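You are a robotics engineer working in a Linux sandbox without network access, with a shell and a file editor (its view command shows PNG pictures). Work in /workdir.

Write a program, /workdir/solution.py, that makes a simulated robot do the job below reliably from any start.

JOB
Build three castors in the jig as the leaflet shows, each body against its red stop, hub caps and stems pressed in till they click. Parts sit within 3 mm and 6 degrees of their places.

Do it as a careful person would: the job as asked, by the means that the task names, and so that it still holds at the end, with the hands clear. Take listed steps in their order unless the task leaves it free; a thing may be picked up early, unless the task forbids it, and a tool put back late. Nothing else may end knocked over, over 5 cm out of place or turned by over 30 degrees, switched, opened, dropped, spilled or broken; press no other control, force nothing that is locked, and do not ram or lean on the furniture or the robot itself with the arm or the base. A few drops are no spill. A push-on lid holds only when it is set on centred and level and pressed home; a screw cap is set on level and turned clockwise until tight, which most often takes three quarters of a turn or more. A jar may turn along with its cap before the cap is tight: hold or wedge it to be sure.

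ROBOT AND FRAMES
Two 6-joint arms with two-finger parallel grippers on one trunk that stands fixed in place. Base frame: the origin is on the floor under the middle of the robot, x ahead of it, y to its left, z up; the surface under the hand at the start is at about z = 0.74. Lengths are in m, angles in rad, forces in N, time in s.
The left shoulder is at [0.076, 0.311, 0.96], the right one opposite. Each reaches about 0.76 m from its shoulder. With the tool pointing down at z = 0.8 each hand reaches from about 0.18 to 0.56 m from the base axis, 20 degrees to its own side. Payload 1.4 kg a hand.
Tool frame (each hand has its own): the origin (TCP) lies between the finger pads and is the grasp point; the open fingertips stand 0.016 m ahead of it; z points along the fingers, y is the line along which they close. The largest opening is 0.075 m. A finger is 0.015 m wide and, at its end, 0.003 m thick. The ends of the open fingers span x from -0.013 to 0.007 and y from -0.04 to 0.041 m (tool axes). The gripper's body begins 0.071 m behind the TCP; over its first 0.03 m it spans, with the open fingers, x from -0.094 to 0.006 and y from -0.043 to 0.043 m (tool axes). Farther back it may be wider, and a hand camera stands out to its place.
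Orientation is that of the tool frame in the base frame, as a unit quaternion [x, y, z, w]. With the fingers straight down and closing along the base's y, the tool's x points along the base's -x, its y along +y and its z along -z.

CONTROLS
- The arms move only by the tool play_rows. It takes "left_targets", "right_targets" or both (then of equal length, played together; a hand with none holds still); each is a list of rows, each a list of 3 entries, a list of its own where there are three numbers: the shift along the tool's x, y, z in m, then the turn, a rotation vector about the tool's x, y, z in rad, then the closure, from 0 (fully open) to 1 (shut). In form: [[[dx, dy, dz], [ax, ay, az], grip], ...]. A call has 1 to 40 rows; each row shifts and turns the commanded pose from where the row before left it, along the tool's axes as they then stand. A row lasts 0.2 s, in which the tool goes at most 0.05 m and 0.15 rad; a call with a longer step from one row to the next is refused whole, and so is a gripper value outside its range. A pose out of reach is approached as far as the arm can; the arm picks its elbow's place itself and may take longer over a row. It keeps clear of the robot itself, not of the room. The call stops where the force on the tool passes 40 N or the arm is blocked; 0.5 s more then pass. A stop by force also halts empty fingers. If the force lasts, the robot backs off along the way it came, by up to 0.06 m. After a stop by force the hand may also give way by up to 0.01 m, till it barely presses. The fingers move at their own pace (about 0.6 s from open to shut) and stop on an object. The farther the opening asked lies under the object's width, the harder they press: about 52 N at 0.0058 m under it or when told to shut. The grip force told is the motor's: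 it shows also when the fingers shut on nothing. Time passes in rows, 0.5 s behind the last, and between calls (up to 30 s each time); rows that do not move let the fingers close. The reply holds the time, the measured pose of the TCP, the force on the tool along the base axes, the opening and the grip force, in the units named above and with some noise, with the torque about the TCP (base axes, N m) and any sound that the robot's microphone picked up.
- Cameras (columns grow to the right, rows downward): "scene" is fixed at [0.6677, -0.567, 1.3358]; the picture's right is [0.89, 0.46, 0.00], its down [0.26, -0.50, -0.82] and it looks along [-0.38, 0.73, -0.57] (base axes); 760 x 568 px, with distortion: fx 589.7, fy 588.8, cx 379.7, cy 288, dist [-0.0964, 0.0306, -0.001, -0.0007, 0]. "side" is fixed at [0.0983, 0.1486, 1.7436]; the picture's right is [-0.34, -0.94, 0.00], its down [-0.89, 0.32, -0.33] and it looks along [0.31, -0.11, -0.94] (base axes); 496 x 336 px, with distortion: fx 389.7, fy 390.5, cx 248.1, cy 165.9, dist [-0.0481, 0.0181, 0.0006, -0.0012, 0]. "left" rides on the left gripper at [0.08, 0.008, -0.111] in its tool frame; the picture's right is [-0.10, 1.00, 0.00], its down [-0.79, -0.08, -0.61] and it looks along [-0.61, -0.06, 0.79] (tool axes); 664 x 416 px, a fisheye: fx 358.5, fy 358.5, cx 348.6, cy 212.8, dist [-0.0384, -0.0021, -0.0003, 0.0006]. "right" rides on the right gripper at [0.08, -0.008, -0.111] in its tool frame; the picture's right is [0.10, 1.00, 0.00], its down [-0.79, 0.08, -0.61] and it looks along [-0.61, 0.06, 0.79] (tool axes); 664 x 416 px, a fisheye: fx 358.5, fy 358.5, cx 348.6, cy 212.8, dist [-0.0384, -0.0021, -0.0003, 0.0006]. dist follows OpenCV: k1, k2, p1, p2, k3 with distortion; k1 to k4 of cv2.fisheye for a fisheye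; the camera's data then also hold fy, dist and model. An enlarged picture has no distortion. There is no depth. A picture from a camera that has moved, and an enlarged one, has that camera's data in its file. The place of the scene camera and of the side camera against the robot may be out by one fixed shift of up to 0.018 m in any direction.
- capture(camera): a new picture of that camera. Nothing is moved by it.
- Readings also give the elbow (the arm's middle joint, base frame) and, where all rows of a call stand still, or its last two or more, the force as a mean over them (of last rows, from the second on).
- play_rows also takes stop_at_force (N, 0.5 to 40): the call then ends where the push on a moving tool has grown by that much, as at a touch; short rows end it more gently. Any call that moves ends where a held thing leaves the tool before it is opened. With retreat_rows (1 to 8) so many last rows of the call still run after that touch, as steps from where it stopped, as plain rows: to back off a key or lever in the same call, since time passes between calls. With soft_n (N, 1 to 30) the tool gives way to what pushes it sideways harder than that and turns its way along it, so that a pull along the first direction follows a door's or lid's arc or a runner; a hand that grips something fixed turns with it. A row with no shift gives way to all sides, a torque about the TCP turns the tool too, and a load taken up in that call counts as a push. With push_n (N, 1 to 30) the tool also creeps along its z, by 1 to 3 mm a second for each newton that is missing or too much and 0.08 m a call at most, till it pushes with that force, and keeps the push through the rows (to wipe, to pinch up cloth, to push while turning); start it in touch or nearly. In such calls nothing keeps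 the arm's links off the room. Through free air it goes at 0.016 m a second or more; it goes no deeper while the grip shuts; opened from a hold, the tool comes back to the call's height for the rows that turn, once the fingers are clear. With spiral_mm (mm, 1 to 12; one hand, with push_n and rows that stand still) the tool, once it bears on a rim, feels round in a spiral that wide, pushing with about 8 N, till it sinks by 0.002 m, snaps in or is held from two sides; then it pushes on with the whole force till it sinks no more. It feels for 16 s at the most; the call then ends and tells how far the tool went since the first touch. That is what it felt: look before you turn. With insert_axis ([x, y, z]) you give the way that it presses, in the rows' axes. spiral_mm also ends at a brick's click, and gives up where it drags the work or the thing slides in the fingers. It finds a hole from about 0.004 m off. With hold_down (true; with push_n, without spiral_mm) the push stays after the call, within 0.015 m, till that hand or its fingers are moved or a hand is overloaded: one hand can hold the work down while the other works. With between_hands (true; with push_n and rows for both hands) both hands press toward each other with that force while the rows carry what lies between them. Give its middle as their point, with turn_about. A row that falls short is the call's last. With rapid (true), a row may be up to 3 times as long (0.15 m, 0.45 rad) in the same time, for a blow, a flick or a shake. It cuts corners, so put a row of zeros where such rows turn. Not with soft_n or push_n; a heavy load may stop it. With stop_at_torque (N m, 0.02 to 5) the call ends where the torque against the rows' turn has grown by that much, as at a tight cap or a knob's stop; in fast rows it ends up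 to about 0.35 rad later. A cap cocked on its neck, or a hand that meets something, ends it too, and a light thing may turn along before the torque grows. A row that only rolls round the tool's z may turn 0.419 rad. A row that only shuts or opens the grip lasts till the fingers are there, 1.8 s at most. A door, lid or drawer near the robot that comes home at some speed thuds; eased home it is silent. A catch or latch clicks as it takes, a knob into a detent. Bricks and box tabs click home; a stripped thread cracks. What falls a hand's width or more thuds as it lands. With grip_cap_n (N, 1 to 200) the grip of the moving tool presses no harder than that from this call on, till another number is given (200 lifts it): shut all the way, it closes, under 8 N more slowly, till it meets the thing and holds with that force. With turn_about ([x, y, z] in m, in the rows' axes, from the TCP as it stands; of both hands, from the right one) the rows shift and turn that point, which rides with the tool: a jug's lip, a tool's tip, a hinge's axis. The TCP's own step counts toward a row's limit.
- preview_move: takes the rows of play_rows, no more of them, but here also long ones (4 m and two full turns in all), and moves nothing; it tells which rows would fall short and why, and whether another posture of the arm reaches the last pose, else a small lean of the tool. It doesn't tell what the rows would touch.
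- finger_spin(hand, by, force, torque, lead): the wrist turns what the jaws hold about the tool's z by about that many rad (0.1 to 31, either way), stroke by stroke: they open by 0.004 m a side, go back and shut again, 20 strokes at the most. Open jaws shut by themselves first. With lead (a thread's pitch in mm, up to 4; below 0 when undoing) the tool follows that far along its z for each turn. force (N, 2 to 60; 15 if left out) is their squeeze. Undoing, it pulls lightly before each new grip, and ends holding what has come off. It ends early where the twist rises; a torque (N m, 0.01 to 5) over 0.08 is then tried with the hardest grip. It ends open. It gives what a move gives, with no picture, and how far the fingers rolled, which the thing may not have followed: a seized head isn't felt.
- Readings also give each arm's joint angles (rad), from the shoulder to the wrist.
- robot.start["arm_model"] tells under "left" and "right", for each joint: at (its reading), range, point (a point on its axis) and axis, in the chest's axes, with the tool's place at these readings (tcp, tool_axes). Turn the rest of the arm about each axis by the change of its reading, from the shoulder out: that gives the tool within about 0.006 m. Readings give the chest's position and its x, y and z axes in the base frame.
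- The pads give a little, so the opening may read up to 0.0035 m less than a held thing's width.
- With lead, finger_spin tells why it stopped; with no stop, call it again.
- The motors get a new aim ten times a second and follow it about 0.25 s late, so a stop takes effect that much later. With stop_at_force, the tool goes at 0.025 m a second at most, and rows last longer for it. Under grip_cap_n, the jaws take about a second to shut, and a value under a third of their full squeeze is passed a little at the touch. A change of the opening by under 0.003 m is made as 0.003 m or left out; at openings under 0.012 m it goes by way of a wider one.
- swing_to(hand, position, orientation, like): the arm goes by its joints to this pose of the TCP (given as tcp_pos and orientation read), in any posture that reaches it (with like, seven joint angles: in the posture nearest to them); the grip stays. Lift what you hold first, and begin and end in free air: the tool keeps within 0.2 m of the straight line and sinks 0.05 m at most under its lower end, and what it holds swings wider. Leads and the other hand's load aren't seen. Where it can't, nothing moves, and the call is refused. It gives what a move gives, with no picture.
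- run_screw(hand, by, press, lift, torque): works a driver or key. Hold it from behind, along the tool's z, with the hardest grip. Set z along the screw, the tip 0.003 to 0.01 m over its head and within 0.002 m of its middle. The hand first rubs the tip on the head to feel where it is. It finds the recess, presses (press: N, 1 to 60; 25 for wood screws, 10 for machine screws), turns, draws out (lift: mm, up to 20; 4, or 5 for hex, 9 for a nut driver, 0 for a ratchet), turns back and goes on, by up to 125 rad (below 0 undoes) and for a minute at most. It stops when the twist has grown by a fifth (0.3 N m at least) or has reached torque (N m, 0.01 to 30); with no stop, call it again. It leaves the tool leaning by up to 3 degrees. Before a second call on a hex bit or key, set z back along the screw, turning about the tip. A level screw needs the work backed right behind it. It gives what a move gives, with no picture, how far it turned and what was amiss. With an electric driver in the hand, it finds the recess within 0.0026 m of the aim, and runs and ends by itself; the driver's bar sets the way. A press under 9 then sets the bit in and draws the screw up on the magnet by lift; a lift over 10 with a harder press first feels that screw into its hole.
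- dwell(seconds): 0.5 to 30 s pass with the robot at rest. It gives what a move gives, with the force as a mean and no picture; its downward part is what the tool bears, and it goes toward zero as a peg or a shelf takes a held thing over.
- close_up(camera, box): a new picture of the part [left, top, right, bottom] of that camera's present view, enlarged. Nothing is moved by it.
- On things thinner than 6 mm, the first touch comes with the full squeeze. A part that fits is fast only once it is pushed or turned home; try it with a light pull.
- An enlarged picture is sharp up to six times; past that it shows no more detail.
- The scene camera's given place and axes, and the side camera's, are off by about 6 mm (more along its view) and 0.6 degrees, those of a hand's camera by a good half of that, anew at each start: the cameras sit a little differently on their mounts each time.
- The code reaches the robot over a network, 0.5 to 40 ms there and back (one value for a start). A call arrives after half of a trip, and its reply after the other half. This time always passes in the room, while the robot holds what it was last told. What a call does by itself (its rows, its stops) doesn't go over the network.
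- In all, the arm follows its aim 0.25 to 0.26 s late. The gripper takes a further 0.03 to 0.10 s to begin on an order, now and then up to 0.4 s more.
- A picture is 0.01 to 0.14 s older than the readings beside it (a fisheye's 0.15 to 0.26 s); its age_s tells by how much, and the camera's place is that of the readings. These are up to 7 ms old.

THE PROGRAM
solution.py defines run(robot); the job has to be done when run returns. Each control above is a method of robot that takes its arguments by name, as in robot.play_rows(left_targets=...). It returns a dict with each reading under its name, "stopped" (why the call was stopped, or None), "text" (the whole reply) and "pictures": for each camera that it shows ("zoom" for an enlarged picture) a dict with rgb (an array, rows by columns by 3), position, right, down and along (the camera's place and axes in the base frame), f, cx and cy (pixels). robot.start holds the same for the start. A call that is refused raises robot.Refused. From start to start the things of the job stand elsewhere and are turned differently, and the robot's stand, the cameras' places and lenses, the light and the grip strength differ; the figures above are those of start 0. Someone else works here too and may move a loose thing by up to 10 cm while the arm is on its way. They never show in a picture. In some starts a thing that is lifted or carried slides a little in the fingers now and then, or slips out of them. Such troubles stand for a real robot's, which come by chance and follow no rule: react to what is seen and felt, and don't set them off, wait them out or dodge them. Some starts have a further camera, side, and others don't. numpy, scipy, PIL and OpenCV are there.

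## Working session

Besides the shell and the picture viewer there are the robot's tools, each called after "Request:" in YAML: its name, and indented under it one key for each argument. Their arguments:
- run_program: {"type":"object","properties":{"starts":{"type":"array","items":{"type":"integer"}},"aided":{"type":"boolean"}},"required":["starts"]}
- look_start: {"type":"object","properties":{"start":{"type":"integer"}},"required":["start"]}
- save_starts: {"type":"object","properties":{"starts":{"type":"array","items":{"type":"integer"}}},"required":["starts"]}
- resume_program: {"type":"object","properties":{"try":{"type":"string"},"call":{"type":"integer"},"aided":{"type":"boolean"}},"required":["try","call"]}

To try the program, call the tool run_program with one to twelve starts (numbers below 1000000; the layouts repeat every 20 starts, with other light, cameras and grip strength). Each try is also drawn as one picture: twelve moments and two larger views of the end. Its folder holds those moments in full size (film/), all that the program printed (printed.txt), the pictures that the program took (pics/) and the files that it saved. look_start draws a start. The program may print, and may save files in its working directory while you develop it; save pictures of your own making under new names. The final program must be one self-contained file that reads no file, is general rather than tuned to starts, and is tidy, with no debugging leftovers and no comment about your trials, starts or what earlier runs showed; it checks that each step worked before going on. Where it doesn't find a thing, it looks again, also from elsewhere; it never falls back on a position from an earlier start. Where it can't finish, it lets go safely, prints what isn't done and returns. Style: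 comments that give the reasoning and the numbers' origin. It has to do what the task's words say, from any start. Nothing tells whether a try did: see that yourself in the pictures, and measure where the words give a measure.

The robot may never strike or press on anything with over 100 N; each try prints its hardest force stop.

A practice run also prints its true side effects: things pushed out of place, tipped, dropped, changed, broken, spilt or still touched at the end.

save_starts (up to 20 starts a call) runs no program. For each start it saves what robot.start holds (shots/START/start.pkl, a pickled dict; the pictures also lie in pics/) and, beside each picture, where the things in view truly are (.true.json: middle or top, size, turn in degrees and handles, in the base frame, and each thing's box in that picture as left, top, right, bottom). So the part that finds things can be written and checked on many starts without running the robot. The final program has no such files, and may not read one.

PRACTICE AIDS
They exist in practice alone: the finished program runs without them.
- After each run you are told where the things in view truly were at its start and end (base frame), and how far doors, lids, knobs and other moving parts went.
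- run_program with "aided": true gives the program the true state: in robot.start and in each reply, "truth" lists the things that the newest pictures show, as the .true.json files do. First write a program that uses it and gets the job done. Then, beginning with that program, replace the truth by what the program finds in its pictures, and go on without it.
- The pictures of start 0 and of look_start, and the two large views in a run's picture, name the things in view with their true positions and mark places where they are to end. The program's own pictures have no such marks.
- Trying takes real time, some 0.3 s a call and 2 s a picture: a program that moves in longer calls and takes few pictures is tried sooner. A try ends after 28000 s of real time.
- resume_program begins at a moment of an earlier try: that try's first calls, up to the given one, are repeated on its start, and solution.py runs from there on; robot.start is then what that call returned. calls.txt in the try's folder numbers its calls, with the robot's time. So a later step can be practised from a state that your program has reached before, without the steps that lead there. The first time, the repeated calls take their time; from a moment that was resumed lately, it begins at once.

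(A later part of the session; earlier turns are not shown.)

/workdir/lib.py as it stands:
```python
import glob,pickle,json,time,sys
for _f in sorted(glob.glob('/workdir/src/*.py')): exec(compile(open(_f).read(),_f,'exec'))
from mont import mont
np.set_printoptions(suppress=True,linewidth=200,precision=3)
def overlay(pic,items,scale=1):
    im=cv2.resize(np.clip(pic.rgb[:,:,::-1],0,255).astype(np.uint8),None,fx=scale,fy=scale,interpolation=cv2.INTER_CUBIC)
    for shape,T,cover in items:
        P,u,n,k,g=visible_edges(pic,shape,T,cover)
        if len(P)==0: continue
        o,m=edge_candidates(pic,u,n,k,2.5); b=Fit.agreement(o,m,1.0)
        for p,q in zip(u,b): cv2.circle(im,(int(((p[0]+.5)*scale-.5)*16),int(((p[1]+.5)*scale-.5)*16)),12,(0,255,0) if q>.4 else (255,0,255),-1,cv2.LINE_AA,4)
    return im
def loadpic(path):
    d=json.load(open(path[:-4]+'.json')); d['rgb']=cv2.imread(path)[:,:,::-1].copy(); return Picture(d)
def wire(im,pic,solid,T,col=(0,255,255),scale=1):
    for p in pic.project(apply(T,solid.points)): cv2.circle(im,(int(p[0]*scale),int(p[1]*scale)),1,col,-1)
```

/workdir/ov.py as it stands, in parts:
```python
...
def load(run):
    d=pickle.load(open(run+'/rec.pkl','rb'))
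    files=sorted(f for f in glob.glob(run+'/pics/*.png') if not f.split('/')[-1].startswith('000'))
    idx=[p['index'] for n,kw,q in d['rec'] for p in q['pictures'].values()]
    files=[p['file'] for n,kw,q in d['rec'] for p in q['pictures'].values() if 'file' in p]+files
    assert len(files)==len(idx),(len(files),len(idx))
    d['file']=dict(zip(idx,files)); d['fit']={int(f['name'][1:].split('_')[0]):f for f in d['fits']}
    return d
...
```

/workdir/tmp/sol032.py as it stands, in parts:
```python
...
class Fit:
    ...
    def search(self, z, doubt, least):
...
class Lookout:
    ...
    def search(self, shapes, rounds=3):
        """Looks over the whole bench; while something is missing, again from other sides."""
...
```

```bash
cd /workdir; for s in 34 36 23 28; do echo "== $s"; cat runs/032_start$s/printed.txt | head; grep -c 'heard' runs/032_start$s/log.txt; grep 'TROUBLE\|STOPPED\|slid?\|detour\|off stop\|landed\|cpu' runs/032_start$s/log.txt | cut -c1-170; grep TEXT runs/032_start$s/log.txt | cut -c1-90 | cut -d' ' -f2- | sort | uniq -c; done
```

```text
== 34
6
  7 landed [ -1.11  10.78 -14.64  14.97   6.22   3.14]
 19 landed [  2.15  -4.76  10.89 -13.27  -3.71   0.44]
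103 landed [ 0.13 -6.53 15.44 -0.1   2.69 -2.09]
106 landed [ -1.21   7.78 -11.77  13.78   0.85   4.47]
246 landed [ -0.86  -6.36  14.93 -10.75   2.32   2.08]
283    slid? o416_wheel n 254 share 0.53 moved [0.08 0.1  0.04] [ 0.05 -0.12  0.  ] 0.53 0.47 [ 0.36  0.38 -0.   -0.9   0.18  0.01]
405 landed [ -0.28   6.25 -12.46   9.69  -0.22  -0.12]
410    slid? o564_cap n 100 share 0.61 moved [0.04 0.07 0.13] [-0.14 -0.12  0.  ] 0.61 0.59 [ 0.56 -0.33  0.32 -0.47 -2.59  0.1 ]
440 landed [  1.52  -5.39  12.24 -16.12   3.43  -8.13]
460 landed [ 0.06 -6.02 15.45 -9.16  1.29  0.96]
582 off stop True 0.01 -1.09
585 off stop True -0.00 -1.56
588 off stop False 5.30 -2.00
589 cpu 76.29
      6 TEXT heard: snap
== 36
6
 21 landed [-1.07 -7.73 12.24 -2.74  1.73  1.1 ]
 41 landed [  1.11  11.47 -23.65  16.63   1.26  -0.27]
 92 landed [  0.94  10.45 -15.99  11.43   0.24  -0.07]
113 detour 8.72 left [ -98.24 -323.9     1.45] [-115.     26.42    0.  ] -90.00 False
121 landed [ -1.23   4.32 -12.24  11.48   0.73  -0.23]
153 landed [  6.02   2.36   4.09 -12.18  -0.19  -6.99]
155 landed [ 1.09 -1.99 -5.48 17.09  1.96 -0.02]
182 landed [  1.6   -2.25   6.75 -14.05  -0.22  -1.98]
207    slid? o340_wheel n 258 share 0.56 moved [ 0.02  0.01 -0.05] [ 0.01 -0.02  0.  ] 0.56 0.49 [-0.06 -0.01  0.1  -1.44  0.94  0.01]
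381 landed [-1.43 -5.42 15.71 -8.06  0.73  3.61]
395    slid? o556_cap n 107 share 0.58 moved [-0.13  0.06  0.17] [ 0.12 -0.29  0.  ] 0.58 0.57 [0.31 0.17 0.21 1.8  3.12 0.02]
419 landed [  1.02  -3.57  15.56 -13.53  -1.14  -2.56]
430    slid? o593_cap n 102 share 0.57 moved [-0.09  0.09  0.19] [-0.15 -0.27  0.  ] 0.57 0.57 [ 0.33  0.1   0.13 -0.6   3.11  0.08]
586 landed [  0.38   5.43 -12.36  11.38   2.07  -2.12]
626 off stop False -0.27 -2.00
629 off stop True 0.02 -2.17
632 off stop True 2.94 -8.26
649 off stop False -0.34 -2.00
650 cpu 149.32
      6 TEXT heard: snap
== 23
6
 45 landed [  0.42  12.23 -18.74   5.74   1.58  -0.71]
 83 landed [ -0.6    7.96 -15.84   2.24  -1.2   -3.2 ]
104 landed [  0.21  -0.06   5.59 -12.66   0.62  -2.58]
113 detour 12.15 right [  90.27 -329.46    1.91] [-115.    -73.58    0.  ] -90.00 False
135 detour 8.00 left [-115.    -73.58    9.95] [-115.     26.42    0.  ] -90.00 False
174 landed [ 1.46  1.35 -4.24 14.01 -0.52  2.84]
268 landed [ 1.17  2.58 -7.44 14.33 -0.31 -0.38]
276 landed [ -1.16  -4.73  11.37 -14.81   1.2   -2.35]
300 STOPPED stopped in row 6 (left hand): the held thing left the tool; the commanded pose is now the measured one
300 TROUBLE Stopped('stopped in row 6 (left hand): the held thing left the tool; the commanded pose is now the measured one')
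307 detour 6.92 left [-125.22 -206.84    1.13] [-91.6  213.72   0.  ] 60.00 True
382 STOPPED stopped in row 7 (left hand): the held thing left the tool; the commanded pose is now the measured one
382 TROUBLE Stopped('stopped in row 7 (left hand): the held thing left the tool; the commanded pose is now the measured one')
454    slid? o560_cap n 101 share 0.62 moved [-0.08  0.07  0.15] [ 0.03 -0.29  0.  ] 0.62 0.61 [ 1.53  0.13  1.83 -0.59 -5.47  0.04]
689 off stop True -0.44 -0.88
692 off stop True 0.04 -2.17
695 off stop True 0.09 -2.25
696 cpu 157.15
      6 TEXT heard: snap
      1 TEXT stopped in row 6 (left hand): the held thing left the tool; the commanded pose is
      1 TEXT stopped in row 7 (left hand): the held thing left the tool; the commanded pose is
== 28
6
  4 landed [  0.2  -11.46  24.19  -2.39  -2.45  -4.43]
  9 landed [  0.42   7.23 -12.64   0.51   3.29   2.01]
 90 landed [ -1.31  -6.64  15.85 -12.64  -1.23  -1.57]
112 TROUBLE Lost('a wheel is not where it was')
184    slid? o284_wheel n 257 share 0.55 moved [-0.02  0.08  0.12] [ 0.13 -0.07  0.  ] 0.55 0.55 [0.03 0.21 0.18 2.32 3.19 0.01]
195 landed [ -0.05  -2.91   1.75 -12.6   -1.27  -1.89]
202 landed [ 2.02  5.17 -5.37 12.59 -0.62  0.12]
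293 landed [ -0.32  -4.82  10.65 -13.49   0.93  -1.23]
360    slid? o486_cap n 100 share 0.59 moved [-0.1   0.11  0.24] [-0.08 -0.27  0.  ] 0.59 0.58 [0.9  0.02 0.65 0.06 1.23 0.05]
393    slid? o516_cap n 97 share 0.57 moved [-0.22  0.18  0.34] [-0.11 -0.17  0.  ] 0.57 0.57 [ 1.71 -0.62  2.7  -6.66 -2.57  0.27]
397    slid? o521_cap n 97 share 0.49 moved [-0.05  0.03  0.12] [0.  0.2 0. ] 0.49 0.49 [-0.22  0.11  0.19 -0.68  0.05  0.02]
416 TROUBLE Lost('a cap is not where it was')
427 TROUBLE Lost('a cap is not where it was')
438 TROUBLE Lost('a cap is not where it was')
443 landed [  0.53  -3.28  15.04 -11.55  -0.5   -2.47]
446 landed [  0.02   5.42 -12.43   9.03  -2.38   1.2 ]
449 TROUBLE Lost('a cap is not where it was')
460 TROUBLE Lost('a cap is not where it was')
471 TROUBLE Lost('a cap is not where it was')
492    slid? o683_cap n 114 share 0.51 moved [-0.35  1.17  0.55] [0.53 0.93 0.01] 0.51 0.52 [-0.07  0.88  1.22 -5.4  15.17  0.14]
528 landed [ -0.59   6.23 -17.18  10.27   1.75  -0.  ]
571 landed [ -2.63  -4.85  18.39 -10.29  -2.15   0.2 ]
579 landed [  0.78   1.2  -14.06   8.6    0.26  -0.08]
631 landed [ -2.32   8.11 -16.34  14.53   0.94   2.03]
703 off stop True -0.68 -0.73
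706 off stop True -0.25 -1.50
709 off stop False -0.67 -2.00
710 cpu 106.61
      6 TEXT heard: snap
```

View /workdir/runs/032_start23/film.png

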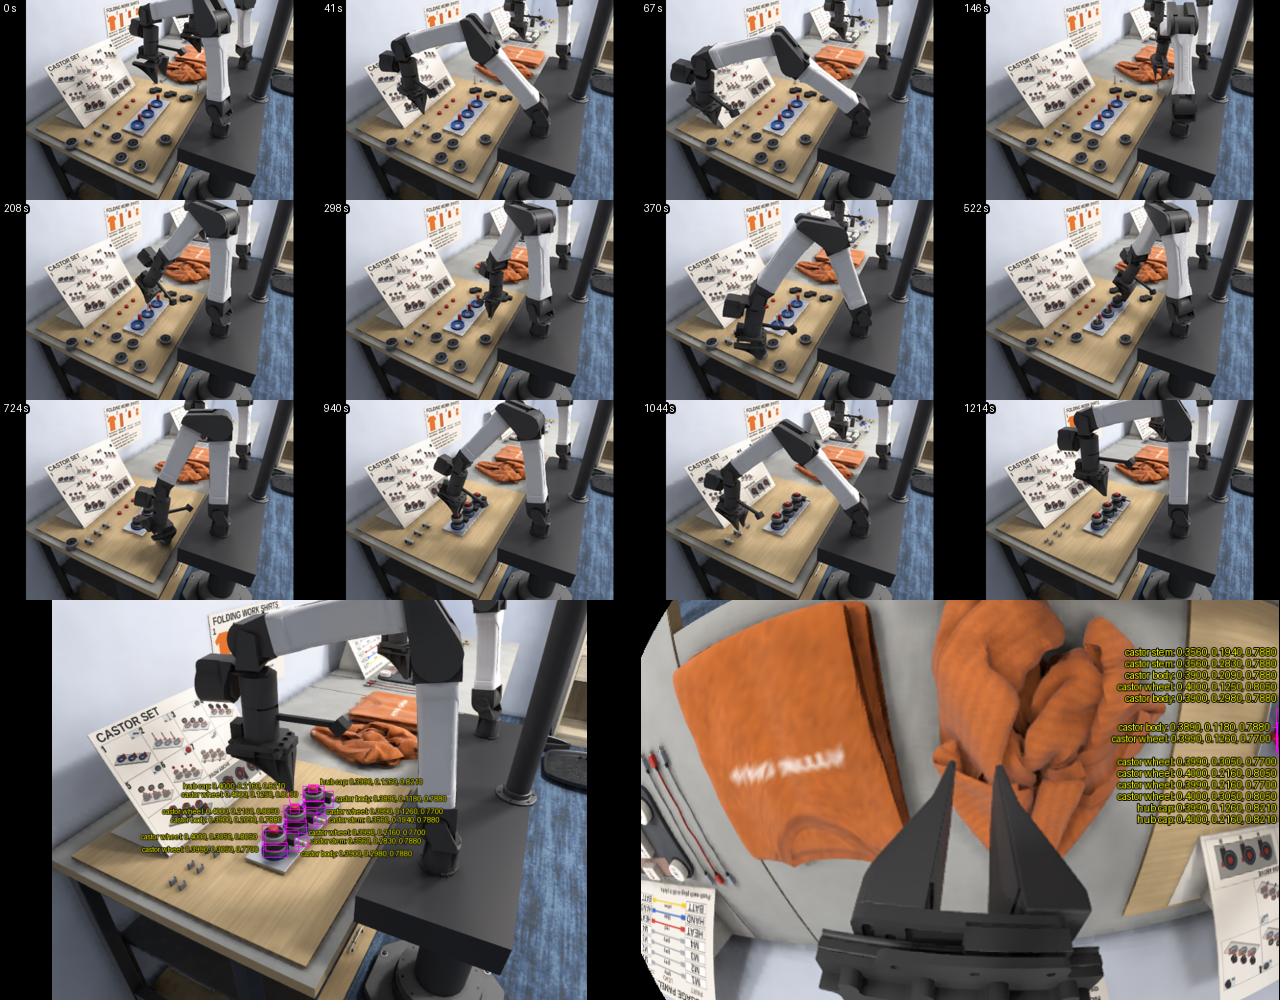

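```bash
cd /workdir && awk '$1>=108 && $1<=118' runs/032_start28/log.txt | cut -c1-150; echo; awk '$1>=408 && $1<=428' runs/032_start28/log.txt | cut -c1-150; echo;  awk '$1>=472 && $1<=500' runs/032_start28/log.txt | grep -v ' jig o' | cut -c1-150; cat ov.py
```

```text
108    jig o183_jig n 205 share 0.86 moved [-0.21 -0.37  0.22] [-0.03  0.05 -0.1 ]
109    jig o184_jig n 298 share 0.79 moved [-0.19  0.48  0.43] [ 0.06  0.11 -0.11]
109    fit o185_axle n 201 share 0.82 moved [ 0.71 -0.24 -0.29] [-0.05 -0.35 -0.  ]
109 sitting axle 0.82 [ 0.71 -0.24 -0.29] 0.35 -0.00
109    fit o186_axle n 201 share 0.82 moved [ 0.68 -0.23 -0.26] [-0.05 -0.35 -0.01]
109 DONE axle 2 185.00
109 ways wheel 0 0.44 left 6
111    jig o187_jig n 100 share 0.87 moved [ 0.74 -0.05 -0.33] [ 0.04 -0.01 -0.05]
111    fit o188_wheel n 128 share 0.58 moved [ 0.94 -1.53 -0.08] [ 0.1   0.13 -0.  ]
111    fit o189_wheel n 120 share 0.54 moved [ 0.99 -0.98 -1.28] [-0.09  1.05 -0.01]
111    fit o190_wheel n 128 share 0.17 moved [12.28  6.04  0.82] [ 0.09 -0.02  0.  ]
112    jig o191_jig n 99 share 0.88 moved [ 0.16 -0.28 -0.17] [-0.03  0.03 -0.08]
112    fit o192_wheel n 287 share 0.10 moved [-3.57  2.72  0.54] [0.16 0.02 0.08]
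112    fit o193_wheel n 287 share 0.11 moved [-1.09 -0.03  0.48] [0.09 0.09 0.04]
112    fit o194_wheel n 287 share 0.10 moved [-1.58  0.51  0.7 ] [ 0.24 -0.26  0.05]
112    fit o195_wheel n 287 share 0.11 moved [2.25 0.49 0.74] [ 0.23 -0.22 -0.01]
112    fit o196_wheel n 286 share 0.09 moved [-0.47 -1.07 -0.06] [-0.06  0.07  0.01]
112    fit o197_wheel n 286 share 0.09 moved [-0.8   2.76  0.19] [ 0.17 -0.07  0.01]
112 TROUBLE Lost('a wheel is not where it was')
114    jig o198_jig n 181 share 0.73 moved [-1.69 -2.71 -0.26] [ 0.02  0.06 -0.35]
116    jig o199_jig n 165 share 0.90 moved [ 0.25  0.32 -0.19] [-0.05  0.07  0.09]
116    fit o200_wheel n 121 share 0.57 moved [ 2.34  3.94 -0.92] [-0.17  0.01 -0.04]
116    fit o201_wheel n 124 share 0.59 moved [-0.14  0.24 -0.21] [ 0.21 -0.02 -0.01]
116 candidate wheel 0.37 0.58 [-62. 249.  -0.] -0.05
117    jig o202_jig n 164 share 0.91 moved [ 0.09 -0.18 -0.19] [-0.06  0.05 -0.  ]
117    fit o203_wheel n 267 share 0.61 moved [-0.34  1.04  1.31] [0.37 0.15 0.06]
117 confirm wheel 0.61 [-62. 250.   1.]
117 ways wheel 0 0.51 left 6

408    jig o522_jig n 90 share 0.78 moved [0.43 0.8  0.29] [-0.05  0.02  0.09]
409    jig o523_jig n 168 share 0.71 moved [ 0.4   0.01 -0.06] [-0.1   0.04 -0.05]
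409    fit o524_cap n 120 share 0.78 moved [-0.61  0.92  0.41] [0.51 0.66 0.  ]
409 sitting cap 0.78 [-0.61  0.92  0.41] 0.83 0.00
409    fit o525_cap n 120 share 0.78 moved [-0.38  0.78  0.21] [0.08 0.1  0.  ]
409    fit o526_axle n 0 share 0.00 moved [0. 0. 0.] [0. 0. 0.]
409    fit o527_body n 198 share 0.82 moved [ 0.08 -0.05 -0.03] [ 0.37 -0.49 -0.  ]
409 DONE cap 1 672.80
409 ways cap 2 0.87 left 1
411    jig o528_jig n 47 share 0.65 moved [-0.42  0.8  -0.39] [0.08 0.14 0.05]
411    fit o529_cap n 60 share 0.90 moved [-0.01 -1.61 -1.03] [0.07 0.22 0.04]
412    jig o530_jig n 48 share 0.65 moved [0.01 0.04 0.03] [-0.    0.04 -0.01]
412    fit o531_cap n 145 share 0.75 moved [-0.2   1.05  0.13] [-0.14  0.06 -0.  ]
414    jig o532_jig n 0 share 0.00 moved [0. 0. 0.] [0. 0. 0.]
414    fit o533_cap n 83 share 0.38 moved [-2.03 -1.27 -1.98] [-0.28  0.66 -0.1 ]
414    fit o534_cap n 83 share 0.38 moved [ 0.    0.   -1.98] [-0.28  0.66  0.  ]
414    fit o535_cap n 83 share 0.38 moved [-1.92 -0.05 -2.  ] [-0.29  0.64 -0.04]
414    fit o536_cap n 83 share 0.38 moved [ 1.9   0.1  -1.95] [-0.27  0.66  0.05]
414    fit o537_cap n 83 share 0.38 moved [-0.05 -1.85 -1.95] [-0.27  0.68 -0.08]
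414    fit o538_cap n 83 share 0.38 moved [ 0.04  1.87 -1.99] [-0.28  0.66  0.09]
414    fit o539_cap n 83 share 0.38 moved [-2.01 -1.31 -1.99] [-0.29  0.63 -0.03]
414    fit o540_cap n 83 share 0.38 moved [-0.01 -0.   -1.99] [-0.3   0.64 -0.  ]
414    fit o541_cap n 83 share 0.08 moved [-4.32  3.23 -0.68] [ 0.26 -0.1   0.02]
414    fit o542_cap n 83 share 0.07 moved [ 0.29  0.1  -0.09] [ 0.03 -0.05  0.  ]
414    fit o543_cap n 83 share 0.38 moved [-0.02 -5.19 -1.99] [-0.28  0.64 -0.06]
414    fit o544_cap n 83 share 0.06 moved [-4.3   3.14 -0.72] [-0.25 -0.06  0.01]
416 TROUBLE Lost('a cap is not where it was')
418    jig o545_jig n 0 share 0.00 moved [0. 0. 0.] [0. 0. 0.]
420    jig o546_jig n 77 share 0.84 moved [-0.34  0.14  0.34] [ 0.12  0.02 -0.12]
420    fit o547_cap n 60 share 0.92 moved [ 1.65  4.45 -0.59] [0.   0.18 0.01]
420    fit o548_cap n 60 share 0.92 moved [ 0.06 -1.12 -1.05] [ 0.07  0.15 -0.02]
420 candidate cap 0.65 0.92 [130. -76.  -1.] -0.01
420 ways cap 2 1.07 left 1
422    jig o549_jig n 49 share 0.69 moved [ 0.2   0.59 -0.31] [0.   0.05 0.06]
422    fit o550_cap n 60 share 0.87 moved [ 0.9   0.76 -1.2 ] [0.01 0.27 0.05]
423    jig o551_jig n 49 share 0.69 moved [-0.03 -0.02 -0.02] [-0.01  0.05  0.  ]
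423    fit o552_cap n 145 share 0.72 moved [-0.07  0.91  0.08] [-0.21  0.22  0.  ]
425    jig o553_jig n 0 share 0.00 moved [0. 0. 0.] [0. 0. 0.]
425    fit o554_cap n 84 share 0.37 moved [ 0.15  0.45 -0.77] [0.01 0.51 0.03]
425    fit o555_cap n 84 share 0.37 moved [-0.01  0.02 -0.76] [0.06 0.5  0.  ]
425    fit o556_cap n 84 share 0.38 moved [-1.93 -0.04 -0.8 ] [-0.03  0.49 -0.04]
425    fit o557_cap n 84 share 0.37 moved [ 1.93  0.05 -0.77] [0.   0.52 0.05]
425    fit o558_cap n 84 share 0.37 moved [-0.04 -1.89 -0.76] [ 0.02  0.51 -0.08]
425    fit o559_cap n 84 share 0.37 moved [-0.03  2.   -0.77] [0.02 0.49 0.09]
425    fit o560_cap n 84 share 0.37 moved [ 0.14  0.45 -0.77] [0.01 0.49 0.  ]
425    fit o561_cap n 84 share 0.37 moved [-0.01  0.01 -0.76] [0.06 0.51 0.  ]
425    fit o562_cap n 84 share 0.10 moved [-3.34  1.33 -0.33] [ 0.09  0.12 -0.  ]
425    fit o563_cap n 84 share 0.08 moved [0.57 0.72 0.45] [ 0.07 -0.1   0.01]
425    fit o564_cap n 84 share 0.37 moved [-0.   -5.2  -0.77] [ 0.01  0.49 -0.06]
425    fit o565_cap n 84 share 0.37 moved [-0.01  5.2  -0.77] [0.02 0.51 0.05]
427 TROUBLE Lost('a cap is not where it was')

475    fit o652_cap n 60 share 0.91 moved [ 3.96  1.79 -0.48] [-0.04  0.13  0.01]
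475    fit o653_cap n 60 share 0.91 moved [-0.25  0.24 -1.26] [0.11 0.16 0.01]
475 candidate cap 0.65 0.91 [130. -75.  -1.] 0.01
475 ways cap 2 1.81 left 1
477    fit o655_cap n 60 share 0.90 moved [ 1.01 -0.54 -1.09] [0.08 0.21 0.02]
478    fit o657_cap n 144 share 0.73 moved [ 0.    0.88 -0.22] [-0.17  0.16  0.01]
480    fit o659_cap n 83 share 0.44 moved [ 0.15  0.53 -0.34] [-0.4   0.12  0.02]
480    fit o660_cap n 83 share 0.43 moved [-0.    0.   -0.34] [-0.41  0.12 -0.  ]
480    fit o661_cap n 83 share 0.43 moved [-1.94 -0.02 -0.34] [-0.42  0.12 -0.05]
480    fit o662_cap n 83 share 0.44 moved [ 1.94  0.03 -0.33] [-0.41  0.12  0.04]
480    fit o663_cap n 83 share 0.43 moved [ 0.   -1.97 -0.33] [-0.41  0.12 -0.09]
480    fit o664_cap n 82 share 0.44 moved [ 0.01  1.87 -0.35] [-0.4   0.12  0.08]
480 pick miss [-0.54 -0.1  -2.45] [ 0.31 -0.36 -0.12]
482    fit o666_cap n 83 share 0.42 moved [-0.51 -1.48 -0.48] [-0.45  0.08 -0.08]
482    fit o667_cap n 83 share 0.42 moved [ 0.   -0.   -0.48] [-0.43  0.08 -0.  ]
482    fit o668_cap n 83 share 0.42 moved [-1.99  0.12 -0.44] [-0.37  0.09 -0.04]
482    fit o669_cap n 83 share 0.42 moved [ 1.99 -0.08 -0.47] [-0.42  0.08  0.04]
482    fit o670_cap n 83 share 0.42 moved [ 0.01 -1.98 -0.45] [-0.4   0.08 -0.09]
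482    fit o671_cap n 82 share 0.42 moved [ 0.03  1.86 -0.47] [-0.43  0.09  0.08]
482 pick miss [-0.85 -0.21 -1.62] [ 0.37 -0.34 -0.26]
484    fit o673_cap n 83 share 0.44 moved [-0.59 -1.36 -0.39] [-0.48  0.06 -0.08]
484    fit o674_cap n 83 share 0.44 moved [-0.01  0.   -0.39] [-0.46  0.08 -0.  ]
484    fit o675_cap n 83 share 0.44 moved [-1.94 -0.01 -0.39] [-0.48  0.06 -0.05]
484    fit o676_cap n 83 share 0.44 moved [ 1.94  0.03 -0.39] [-0.45  0.07  0.04]
484    fit o677_cap n 83 share 0.44 moved [-0.01 -1.92 -0.38] [-0.47  0.07 -0.09]
484    fit o678_cap n 83 share 0.44 moved [ 0.    1.93 -0.4 ] [-0.48  0.07  0.08]
484 pick miss [-0.08 -0.5  -0.78] [ 0.36 -0.36 -0.39]
486 shut 20.30 51.80
490    held o681_cap n 92 share 0.48 moved [ 0.29 -0.3   0.68] [-0.84 -0.06  0.01] 0.48
492    slid? o683_cap n 114 share 0.51 moved [-0.35  1.17  0.55] [0.53 0.93 0.01] 0.51 0.52 [-0.07  0.88  1.22 -5.4  15.17  0.14]
492    fit o684_axle n 41 share 0.77 moved [-0.38 -0.02 -0.08] [-0.11 -0.1  -0.  ]
494    held o686_cap n 46 share 0.46 moved [ 0.   -0.06 -0.04] [-0.21 -0.05 -0.  ] 0.46
494 line up ahead 4.48 miss [-0.72 -1.15  0.  ] askew 0.10
496    held o688_cap n 46 share 0.45 moved [0.02 0.   0.02] [ 0.1  -0.02  0.  ] 0.45
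496 line up ahead 3.56 miss [-1.    0.64  0.  ] askew 0.09
498    held o690_cap n 46 share 0.46 moved [-0.   -0.04 -0.01] [-0.19 -0.   -0.  ] 0.46
498 line up ahead 4.33 miss [-1.28 -0.27  0.  ] askew 0.23
500    held o692_cap n 46 share 0.47 moved [-0.01  0.09  0.05] [0.27 0.06 0.  ] 0.47
500 line up ahead 3.45 miss [0.39 1.62 0.  ] askew 0.25
"""ov.py run cols size fitnumber[:picindex]... -> tmp/ov.png"""
exec(open('/workdir/lib.py').read())
SOLIDS=[s for sh in (JIG,WHEEL,BODY,AXLE,CAP,STEM) for s in sh.solids]+JIG.rings+FINGERS[-1]+FINGERS[1]+PALM+JIG.walls
SH={s.name:s for s in (JIG,WHEEL,BODY,AXLE,CAP,STEM,OPEN_FINGERS)}
def load(run):
    d=pickle.load(open(run+'/rec.pkl','rb'))
    files=sorted(f for f in glob.glob(run+'/pics/*.png') if not f.split('/')[-1].startswith('000'))
    idx=[p['index'] for n,kw,q in d['rec'] for p in q['pictures'].values()]
    files=[p['file'] for n,kw,q in d['rec'] for p in q['pictures'].values() if 'file' in p]+files
    assert len(files)==len(idx),(len(files),len(idx))
    d['file']=dict(zip(idx,files)); d['fit']={int(f['name'][1:].split('_')[0]):f for f in d['fits']}
    return d
def cover_of(f): return [(SOLIDS[i],T) for i,T in f['cover'] if i>=0]
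def shape_of(f): return SH[f['name'].split('_')[1]]
def refit(d,k): f=d['fit'][k]; return Fit([loadpic(d['file'][i]) for i in f['pics']],shape_of(f),f['guess'],f['root'],cover_of(f))
if __name__=='__main__':
    d=load(sys.argv[1]); ims=[]; labs=[]; size=int(sys.argv[3])
    for a in sys.argv[4:]:
        raw=a.endswith('r'); a=a.rstrip('r'); k,*p=a.split(':'); f=d['fit'][int(k)]
        pic=loadpic(d['file'][f['pics'][int(p[0]) if p else -1]])
        im=overlay(pic,[] if raw else [(shape_of(f),f['T'],cover_of(f))],size/max(pic.rgb.shape[:2]))
        ims.append(im); labs.append('%s %.2f'%(f['name'],f['share']))
    mont(ims,'tmp/ov.png',int(sys.argv[2]),1,labs)
```

```bash
cd /workdir && sed -i 's/+JIG.walls$/+JIG.walls+[SLAB]/' ov.py && python3 ov.py runs/032_start28 3 430 533 533r 190 686 683 683r
```

```text
(no output)
```

View /workdir/tmp/ov.png

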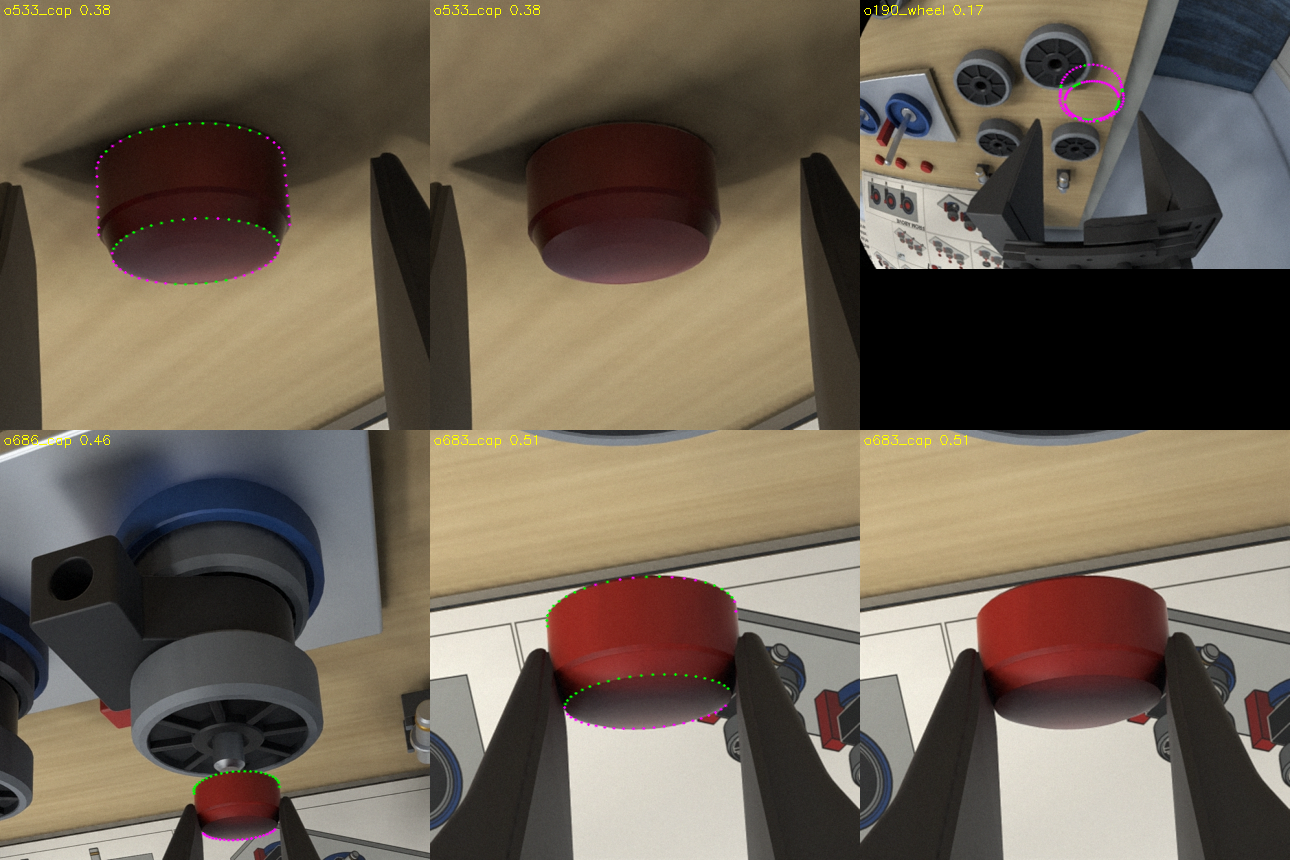

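```bash
cd /workdir && awk '$1>=585' runs/032_start36/log.txt | grep -v ' jig o' | cut -c1-130 | awk '{k=$1" "$2; if(k!=p || $2!="fit") print; p=k}'; grep -n -B7 'off stop False' runs/032_start34/log.txt runs/032_start28/log.txt | cut -c1-150 | tail -18
```

```text
585 shut 9.40 53.60
586 landed [  0.38   5.43 -12.36  11.38   2.07  -2.12]
589    held o740_stem n 92 share 0.77 moved [ 0.2   0.2  -0.34] [ 0.27 -0.15  0.01] 0.77
589    fit o741_body n 39 share 0.75 moved [ 0.58  0.28 -0.35] [ 0.38  0.29 -0.06]
590    fit o743_body n 81 share 0.75 moved [ 0.41  0.34 -0.72] [0.65 0.39 0.47]
593    fit o746_body n 65 share 0.82 moved [ 0.66 -0.07 -0.13] [ 0.66  0.53 -1.43]
593    held o747_stem n 86 share 0.76 moved [ 0.15 -0.01  0.2 ] [-0.07 -0.07 -0.  ] 0.76
593 line up ahead 4.45 miss [-0.01 -0.41  0.04] askew 1.30
596    fit o750_body n 57 share 0.86 moved [ 0.62 -0.95 -0.04] [ 0.48  0.37 -1.35]
596    held o751_stem n 88 share 0.77 moved [ 0.02 -0.02 -0.  ] [-0.05  0.02 -0.  ] 0.77
596 line up ahead 2.48 miss [-0.   -0.09  0.13] askew 1.52
599    fit o754_body n 64 share 0.87 moved [ 0.05  0.22 -0.34] [0.3  0.41 0.3 ]
599    held o755_stem n 88 share 0.78 moved [ 0.06 -0.01  0.07] [-0.04 -0.01 -0.  ] 0.78
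599 line up ahead 3.62 miss [-0.01 -0.45 -0.06] askew 0.47
600 tried [-0.  0. -0.] 0 6.27 [-0.19  0.04  0.13]
601 home -1.50 [ 0.58  0.18 -1.33]
607    fit o758_stem n 196 share 0.70 moved [ 0.17 -1.45 -3.03] [-1.4   0.06 -0.  ]
607 sitting stem 0.70 [-3.05 -0.22 -0.2 ] 1.41 -0.00
607    fit o759_stem n 194 share 0.70 moved [ 0.19 -1.54  0.13] [-1.43  0.3   0.01]
610    fit o764_stem n 161 share 0.78 moved [-0.03 -0.25  0.18] [-0.15  0.09  0.  ]
612    fit o766_stem n 90 share 0.78 moved [ 0.02 -0.84 -0.19] [ 0.25  0.18 -0.01]
612 vice miss [ 0.89  3.19 -0.93] [-0.12 -0.17 -0.26]
614    fit o768_stem n 90 share 0.78 moved [0.21 1.26 0.15] [-0.18  0.12  0.01]
614 vice miss [ 1.03  1.45 -0.92] [-0.18 -0.21  0.26]
616    fit o770_stem n 88 share 0.80 moved [0.36 0.98 0.31] [ 1.3  -0.01  0.  ]
616 vice miss [ 1.26 -0.86 -0.18] [-0.47 -0.27  0.81]
618 TEXT heard: snap
619 clamped 55.80 54.10 [-0.12  0.31 -1.71] 6
623 DONE stem 2 1071.20
626    fit o773_body n 159 share 0.27 moved [-0.23 -0.82  0.64] [-0.24  0.13 -4.66]
626 off stop False -0.27 -2.00
629    fit o776_body n 108 share 0.57 moved [ 0.62 -0.46 -0.58] [-0.15 -0.   -0.17]
629 off stop True 0.02 -2.17
632    fit o779_body n 130 share 0.44 moved [-0.91  0.72  0.06] [-0.38 -0.07 -6.26]
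632 off stop True 2.94 -8.26
635    fit o782_stem n 143 share 0.76 moved [ 0.09 -3.35  0.84] [-6.76  0.   -0.  ]
637    fit o784_stem n 73 share 0.74 moved [-0.22 -0.72  0.06] [ 0.03  0.16 -0.  ]
637 vice miss [0.53 3.72 0.18] [-0.45  0.09  0.  ]
639    fit o786_stem n 76 share 0.77 moved [ 0.    0.99 -0.2 ] [-0.01  0.08  0.01]
639 vice miss [ 0.3  -0.33  0.14] [-0.56  0.03  0.88]
642 clamped 55.80 54.00 [ 0.17  0.49 -2.95] 6
649    fit o789_body n 162 share 0.34 moved [-0.24  0.69  0.5 ] [-0.41  0.3  -4.9 ]
649 off stop False -0.34 -2.00
650 cpu 149.32
runs/032_start34/log.txt-991-584    jig o738_jig n 108 share 0.83 moved [1.7  0.45 0.15] [-0.08  0.02  0.33]
runs/032_start34/log.txt-992-585    jig o739_jig n 163 share 0.70 moved [0.27 0.43 0.43] [-0.05 -0.    0.02]
runs/032_start34/log.txt-993-585    fit o740_body n 110 share 0.58 moved [ 0.42 -0.87 -0.49] [-0.2  -0.3   0.44]
runs/032_start34/log.txt-994-585 off stop True -0.00 -1.56
runs/032_start34/log.txt-995-587    jig o741_jig n 100 share 0.76 moved [ 1.39 -0.13  0.42] [-0.15  0.01  0.23]
runs/032_start34/log.txt-996-588    jig o742_jig n 161 share 0.68 moved [-0.1   0.55  0.66] [-0.03 -0.04 -0.09]
runs/032_start34/log.txt-997-588    fit o743_body n 123 share 0.34 moved [ 1.13 -0.87  0.  ] [-0.35 -0.27  1.31]
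runs/032_start34/log.txt:998:588 off stop False 5.30 -2.00
--
runs/032_start28/log.txt-1172-705    jig o876_jig n 109 share 0.85 moved [ 0.25  0.96 -0.2 ] [-0.03  0.05  0.18]
runs/032_start28/log.txt-1173-706    jig o877_jig n 162 share 0.75 moved [0.36 0.45 0.28] [-0.07 -0.01  0.02]
runs/032_start28/log.txt-1174-706    fit o878_body n 109 share 0.54 moved [ 0.24 -1.65 -0.69] [ 0.03 -0.31  0.5 ]
runs/032_start28/log.txt-1175-706 off stop True -0.25 -1.50
runs/032_start28/log.txt-1176-708    jig o879_jig n 89 share 0.76 moved [ 0.02  1.28 -0.54] [0.01 0.1  0.17]
runs/032_start28/log.txt-1177-709    jig o880_jig n 147 share 0.54 moved [ 0.08  0.04 -0.1 ] [-0.1   0.04  0.03]
runs/032_start28/log.txt-1178-709    fit o881_body n 155 share 0.34 moved [0.12 1.24 0.37] [-0.3   0.77 -4.87]
runs/032_start28/log.txt:1179:709 off stop False -0.67 -2.00
```

```bash
cd /workdir && python3 ov.py runs/032_start36 3 430 773 776 779 789 770 782; python3 - <<'EOF'
import pickle,numpy as np
np.set_printoptions(suppress=True,precision=2,linewidth=200)
d=pickle.load(open('/workdir/runs/032_start36/rec.pkl','rb'))
for i in list(range(614,625))+list(range(638,648)):
    n,kw,q=d['rec'][i]
    if 'left_tcp_pos' in q: print(i+1,n,len(kw.get('left_targets',[])),np.array(q['left_tcp_pos'])*1e3,q['left_opening'],q['left_force'],q['left_joint angles'])
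EOF
```

```text
615 play_rows 12 [385.4 273.2 800.3] 0.0749 [-0.2, 0.3, 1.5] [0.171, 0.442, 0.0, 2.032, 0.67, 1.484, -1.433]
617 play_rows 3 [384.9 273.5 799. ] 0.0619 [-0.4, -1.0, 1.8] [0.171, 0.442, 0.0, 2.039, 0.661, 1.484, -1.433]
618 play_rows 3 [386.8 273.3 798.9] 0.0558 [1.1, -1.3, 0.9] [0.169, 0.442, 0.0, 2.037, 0.654, 1.485, -1.429]
619 play_rows 2 [386.8 273.3 798.9] 0.0558 [0.6, -1.4, 1.2] [0.169, 0.442, 0.0, 2.037, 0.654, 1.485, -1.429]
620 play_rows 5 [387.1 271.6 799.1] 0.0558 [0.8, 0.7, -1.2] [0.175, 0.442, 0.0, 2.035, 0.656, 1.484, -1.428]
621 play_rows 3 [387.  271.6 799.2] 0.0749 [-1.7, -0.1, -0.6] [0.175, 0.442, 0.0, 2.035, 0.656, 1.484, -1.428]
622 play_rows 6 [387.7 269.5 799.8] 0.0749 [-0.2, 0.8, -0.8] [0.18, 0.442, 0.0, 2.032, 0.658, 1.484, -1.428]
623 play_rows 18 [389.6 270.2 855.9] 0.0749 [-0.1, 0.3, -1.7] [0.178, 0.332, 0.0, 1.93, 0.867, 1.485, -1.429]
624 play_rows 27 [335.4 117.3 924.9] 0.0 [1.3, 0.3, -0.7] [0.62, 0.141, 0.0, 1.883, 0.853, 1.773, 0.548]
640 play_rows 3 [386.4 273.6 800.1] 0.061 [-1.7, 0.1, 0.4] [0.168, 0.447, 0.0, 2.025, 0.675, 1.478, -1.435]
641 play_rows 3 [386.9 273.4 800. ] 0.0558 [-0.1, -0.3, 1.0] [0.168, 0.445, 0.0, 2.025, 0.672, 1.478, -1.433]
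642 play_rows 2 [386.9 273.4 800. ] 0.0558 [0.9, -1.6, 1.5] [0.168, 0.445, 0.0, 2.025, 0.672, 1.478, -1.433]
643 play_rows 5 [386.9 271.7 800.2] 0.0558 [0.5, 2.0, -0.6] [0.173, 0.445, 0.0, 2.025, 0.672, 1.478, -1.433]
644 play_rows 3 [387.  271.3 800.2] 0.0749 [0.0, 0.4, 0.4] [0.175, 0.445, 0.0, 2.025, 0.672, 1.478, -1.433]
645 play_rows 6 [386.9 269.4 800.6] 0.0749 [-1.9, 0.7, 0.2] [0.178, 0.445, 0.0, 2.023, 0.674, 1.478, -1.433]
646 play_rows 18 [387.6 270.4 855.8] 0.0749 [0.9, -0.1, -1.4] [0.176, 0.335, 0.0, 1.927, 0.88, 1.478, -1.433]
647 play_rows 20 [331.1 298.5 920.6] 0.0 [2.4, 0.3, 0.4] [0.035, -0.091, 0.0, 2.143, 0.787, 1.614, -0.014]
```

View /workdir/tmp/ov.png

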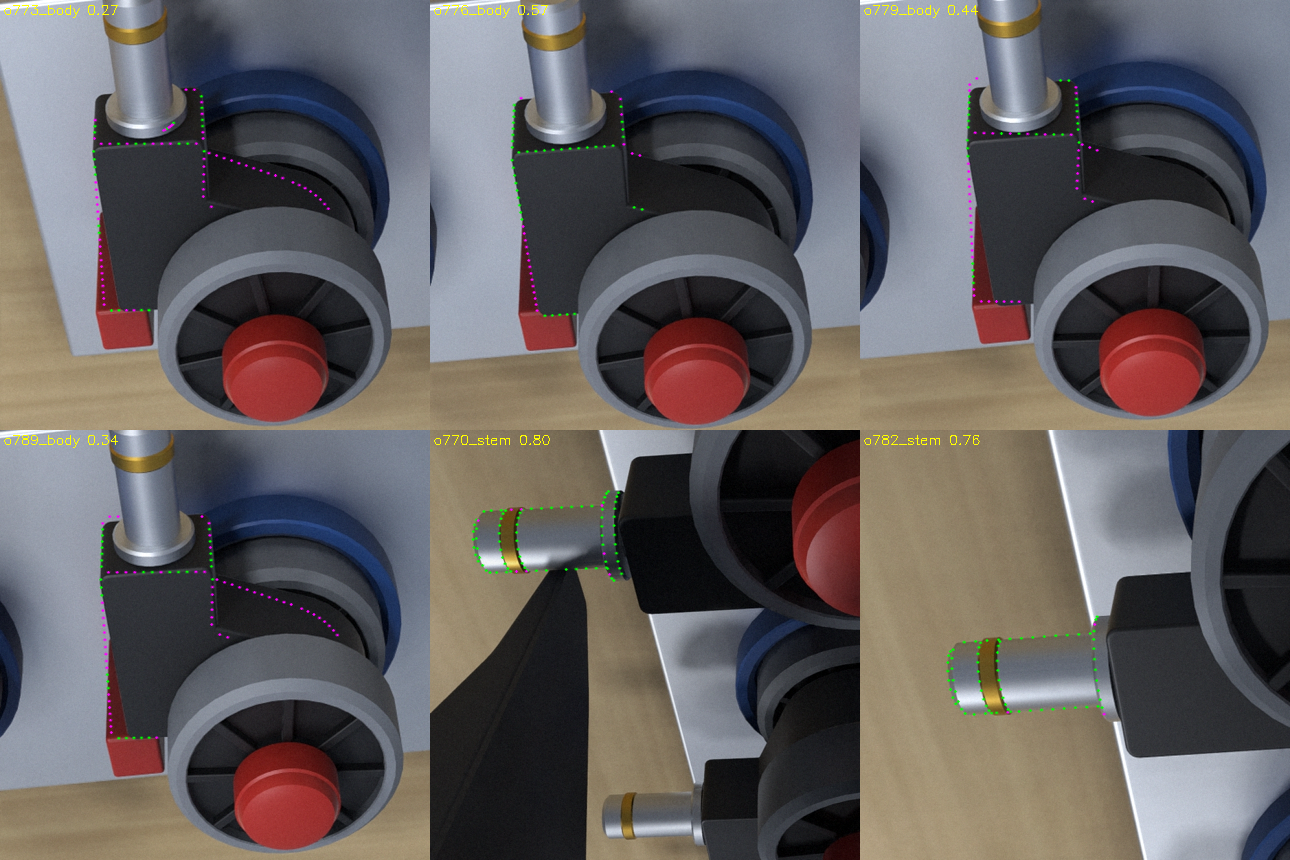

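```bash
cd /workdir && cat > st.py <<'EOF'
"""st.py runs... : per part: pick looks / line-ups / enter tries"""
import sys,re
for r in sys.argv[1:]:
    out=[];p=l=t=v=0;pr=0
    for line in open(r+'/log.txt'):
        w=line.split()
        if len(w)<2: continue
        if w[1]=='pick': p+=1
        elif w[1]=='line': l+=1
        elif w[1]=='tried': t+= bool(re.search(r'\] 0 ',line))
        elif w[1]=='vice': v+=1
        elif w[1]=='press': pr=w[2]
        elif w[1]=='TROUBLE': out.append('!'+(w[2].split('(')[0][:2]))
        elif w[1]=='DONE':
            out.append('%s%d/%d%s%s%s'%(w[2][0].upper(),p,l,'/T%d'%t if t!=1 else '','/v%d'%v if v else '','/%sN'%pr if pr else '')); p=l=t=v=pr=0
    print(r.split('/')[-1],' '.join(out))
EOF
python3 st.py runs/032_*; grep -h 'held o' runs/032_*/log.txt | awk '{split($3,a,"_"); n[a[2]]++; s[a[2]]+=$NF; if(!(a[2] in m)||$NF<m[a[2]])m[a[2]]=$NF} END{for(k in n)print k,n[k],s[k]/n[k],m[k]}'; grep -h sitting runs/032_*/log.txt | awk '{n[$3]++; s[$3]+=$4; if(!($3 in m)||$4<m[$3])m[$3]=$4} END{for(k in n)print "sit",k,n[k],s[k]/n[k],m[k]}'
```

```text
032_start23 A3/1 A6/2 A7/1 W1/4 W2/1 W1/1 B2/3 B1/3 !St B5/3 W1/2 !St W2/2 W4/2 C2/1/12N C4/1/15N C1/7/18N S1/6/v3 S3/3/v3 S2/2/v3
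032_start28 A1/2 A1/1 A1/3 !Lo W2/6 W1/1 W2/1 B3/7 B3/1 B2/2 W2/1 W1/3 W1/2 C1/3/18N C1/1/12N !Lo !Lo !Lo !Lo !Lo !Lo C3/7/12N S2/5/v3 S1/6/T2/v3 S2/9/T2/v3
032_start34 A2/2 A2/8/T2 A2/1 W2/1 W1/1 W1/1 B3/3 B4/3 B2/2 W1/2 W1/2 W2/2 C1/2/12N C1/1/15N C3/2/12N S1/4/v2 S1/6/v2 S2/6/v2
032_start36 A4/3 A5/2 A3/11 W3/1 W1/3 W1/1 B3/3 B2/4 B1/1 W1/2 W1/1 W2/1 C2/3/15N C2/3/12N C2/3/15N S1/6/v1 S1/4/v2 S1/3/v3
cap 46 0.626739 0.45
wheel 68 0.648676 0.56
body 48 0.743542 0.66
axle 52 0.842885 0.65
stem 72 0.772361 0.64
sit cap 12 0.808333 0.75
sit wheel 24 0.610833 0.52
sit body 12 0.54 0.47
sit axle 12 0.798333 0.72
sit stem 12 0.73 0.67
```

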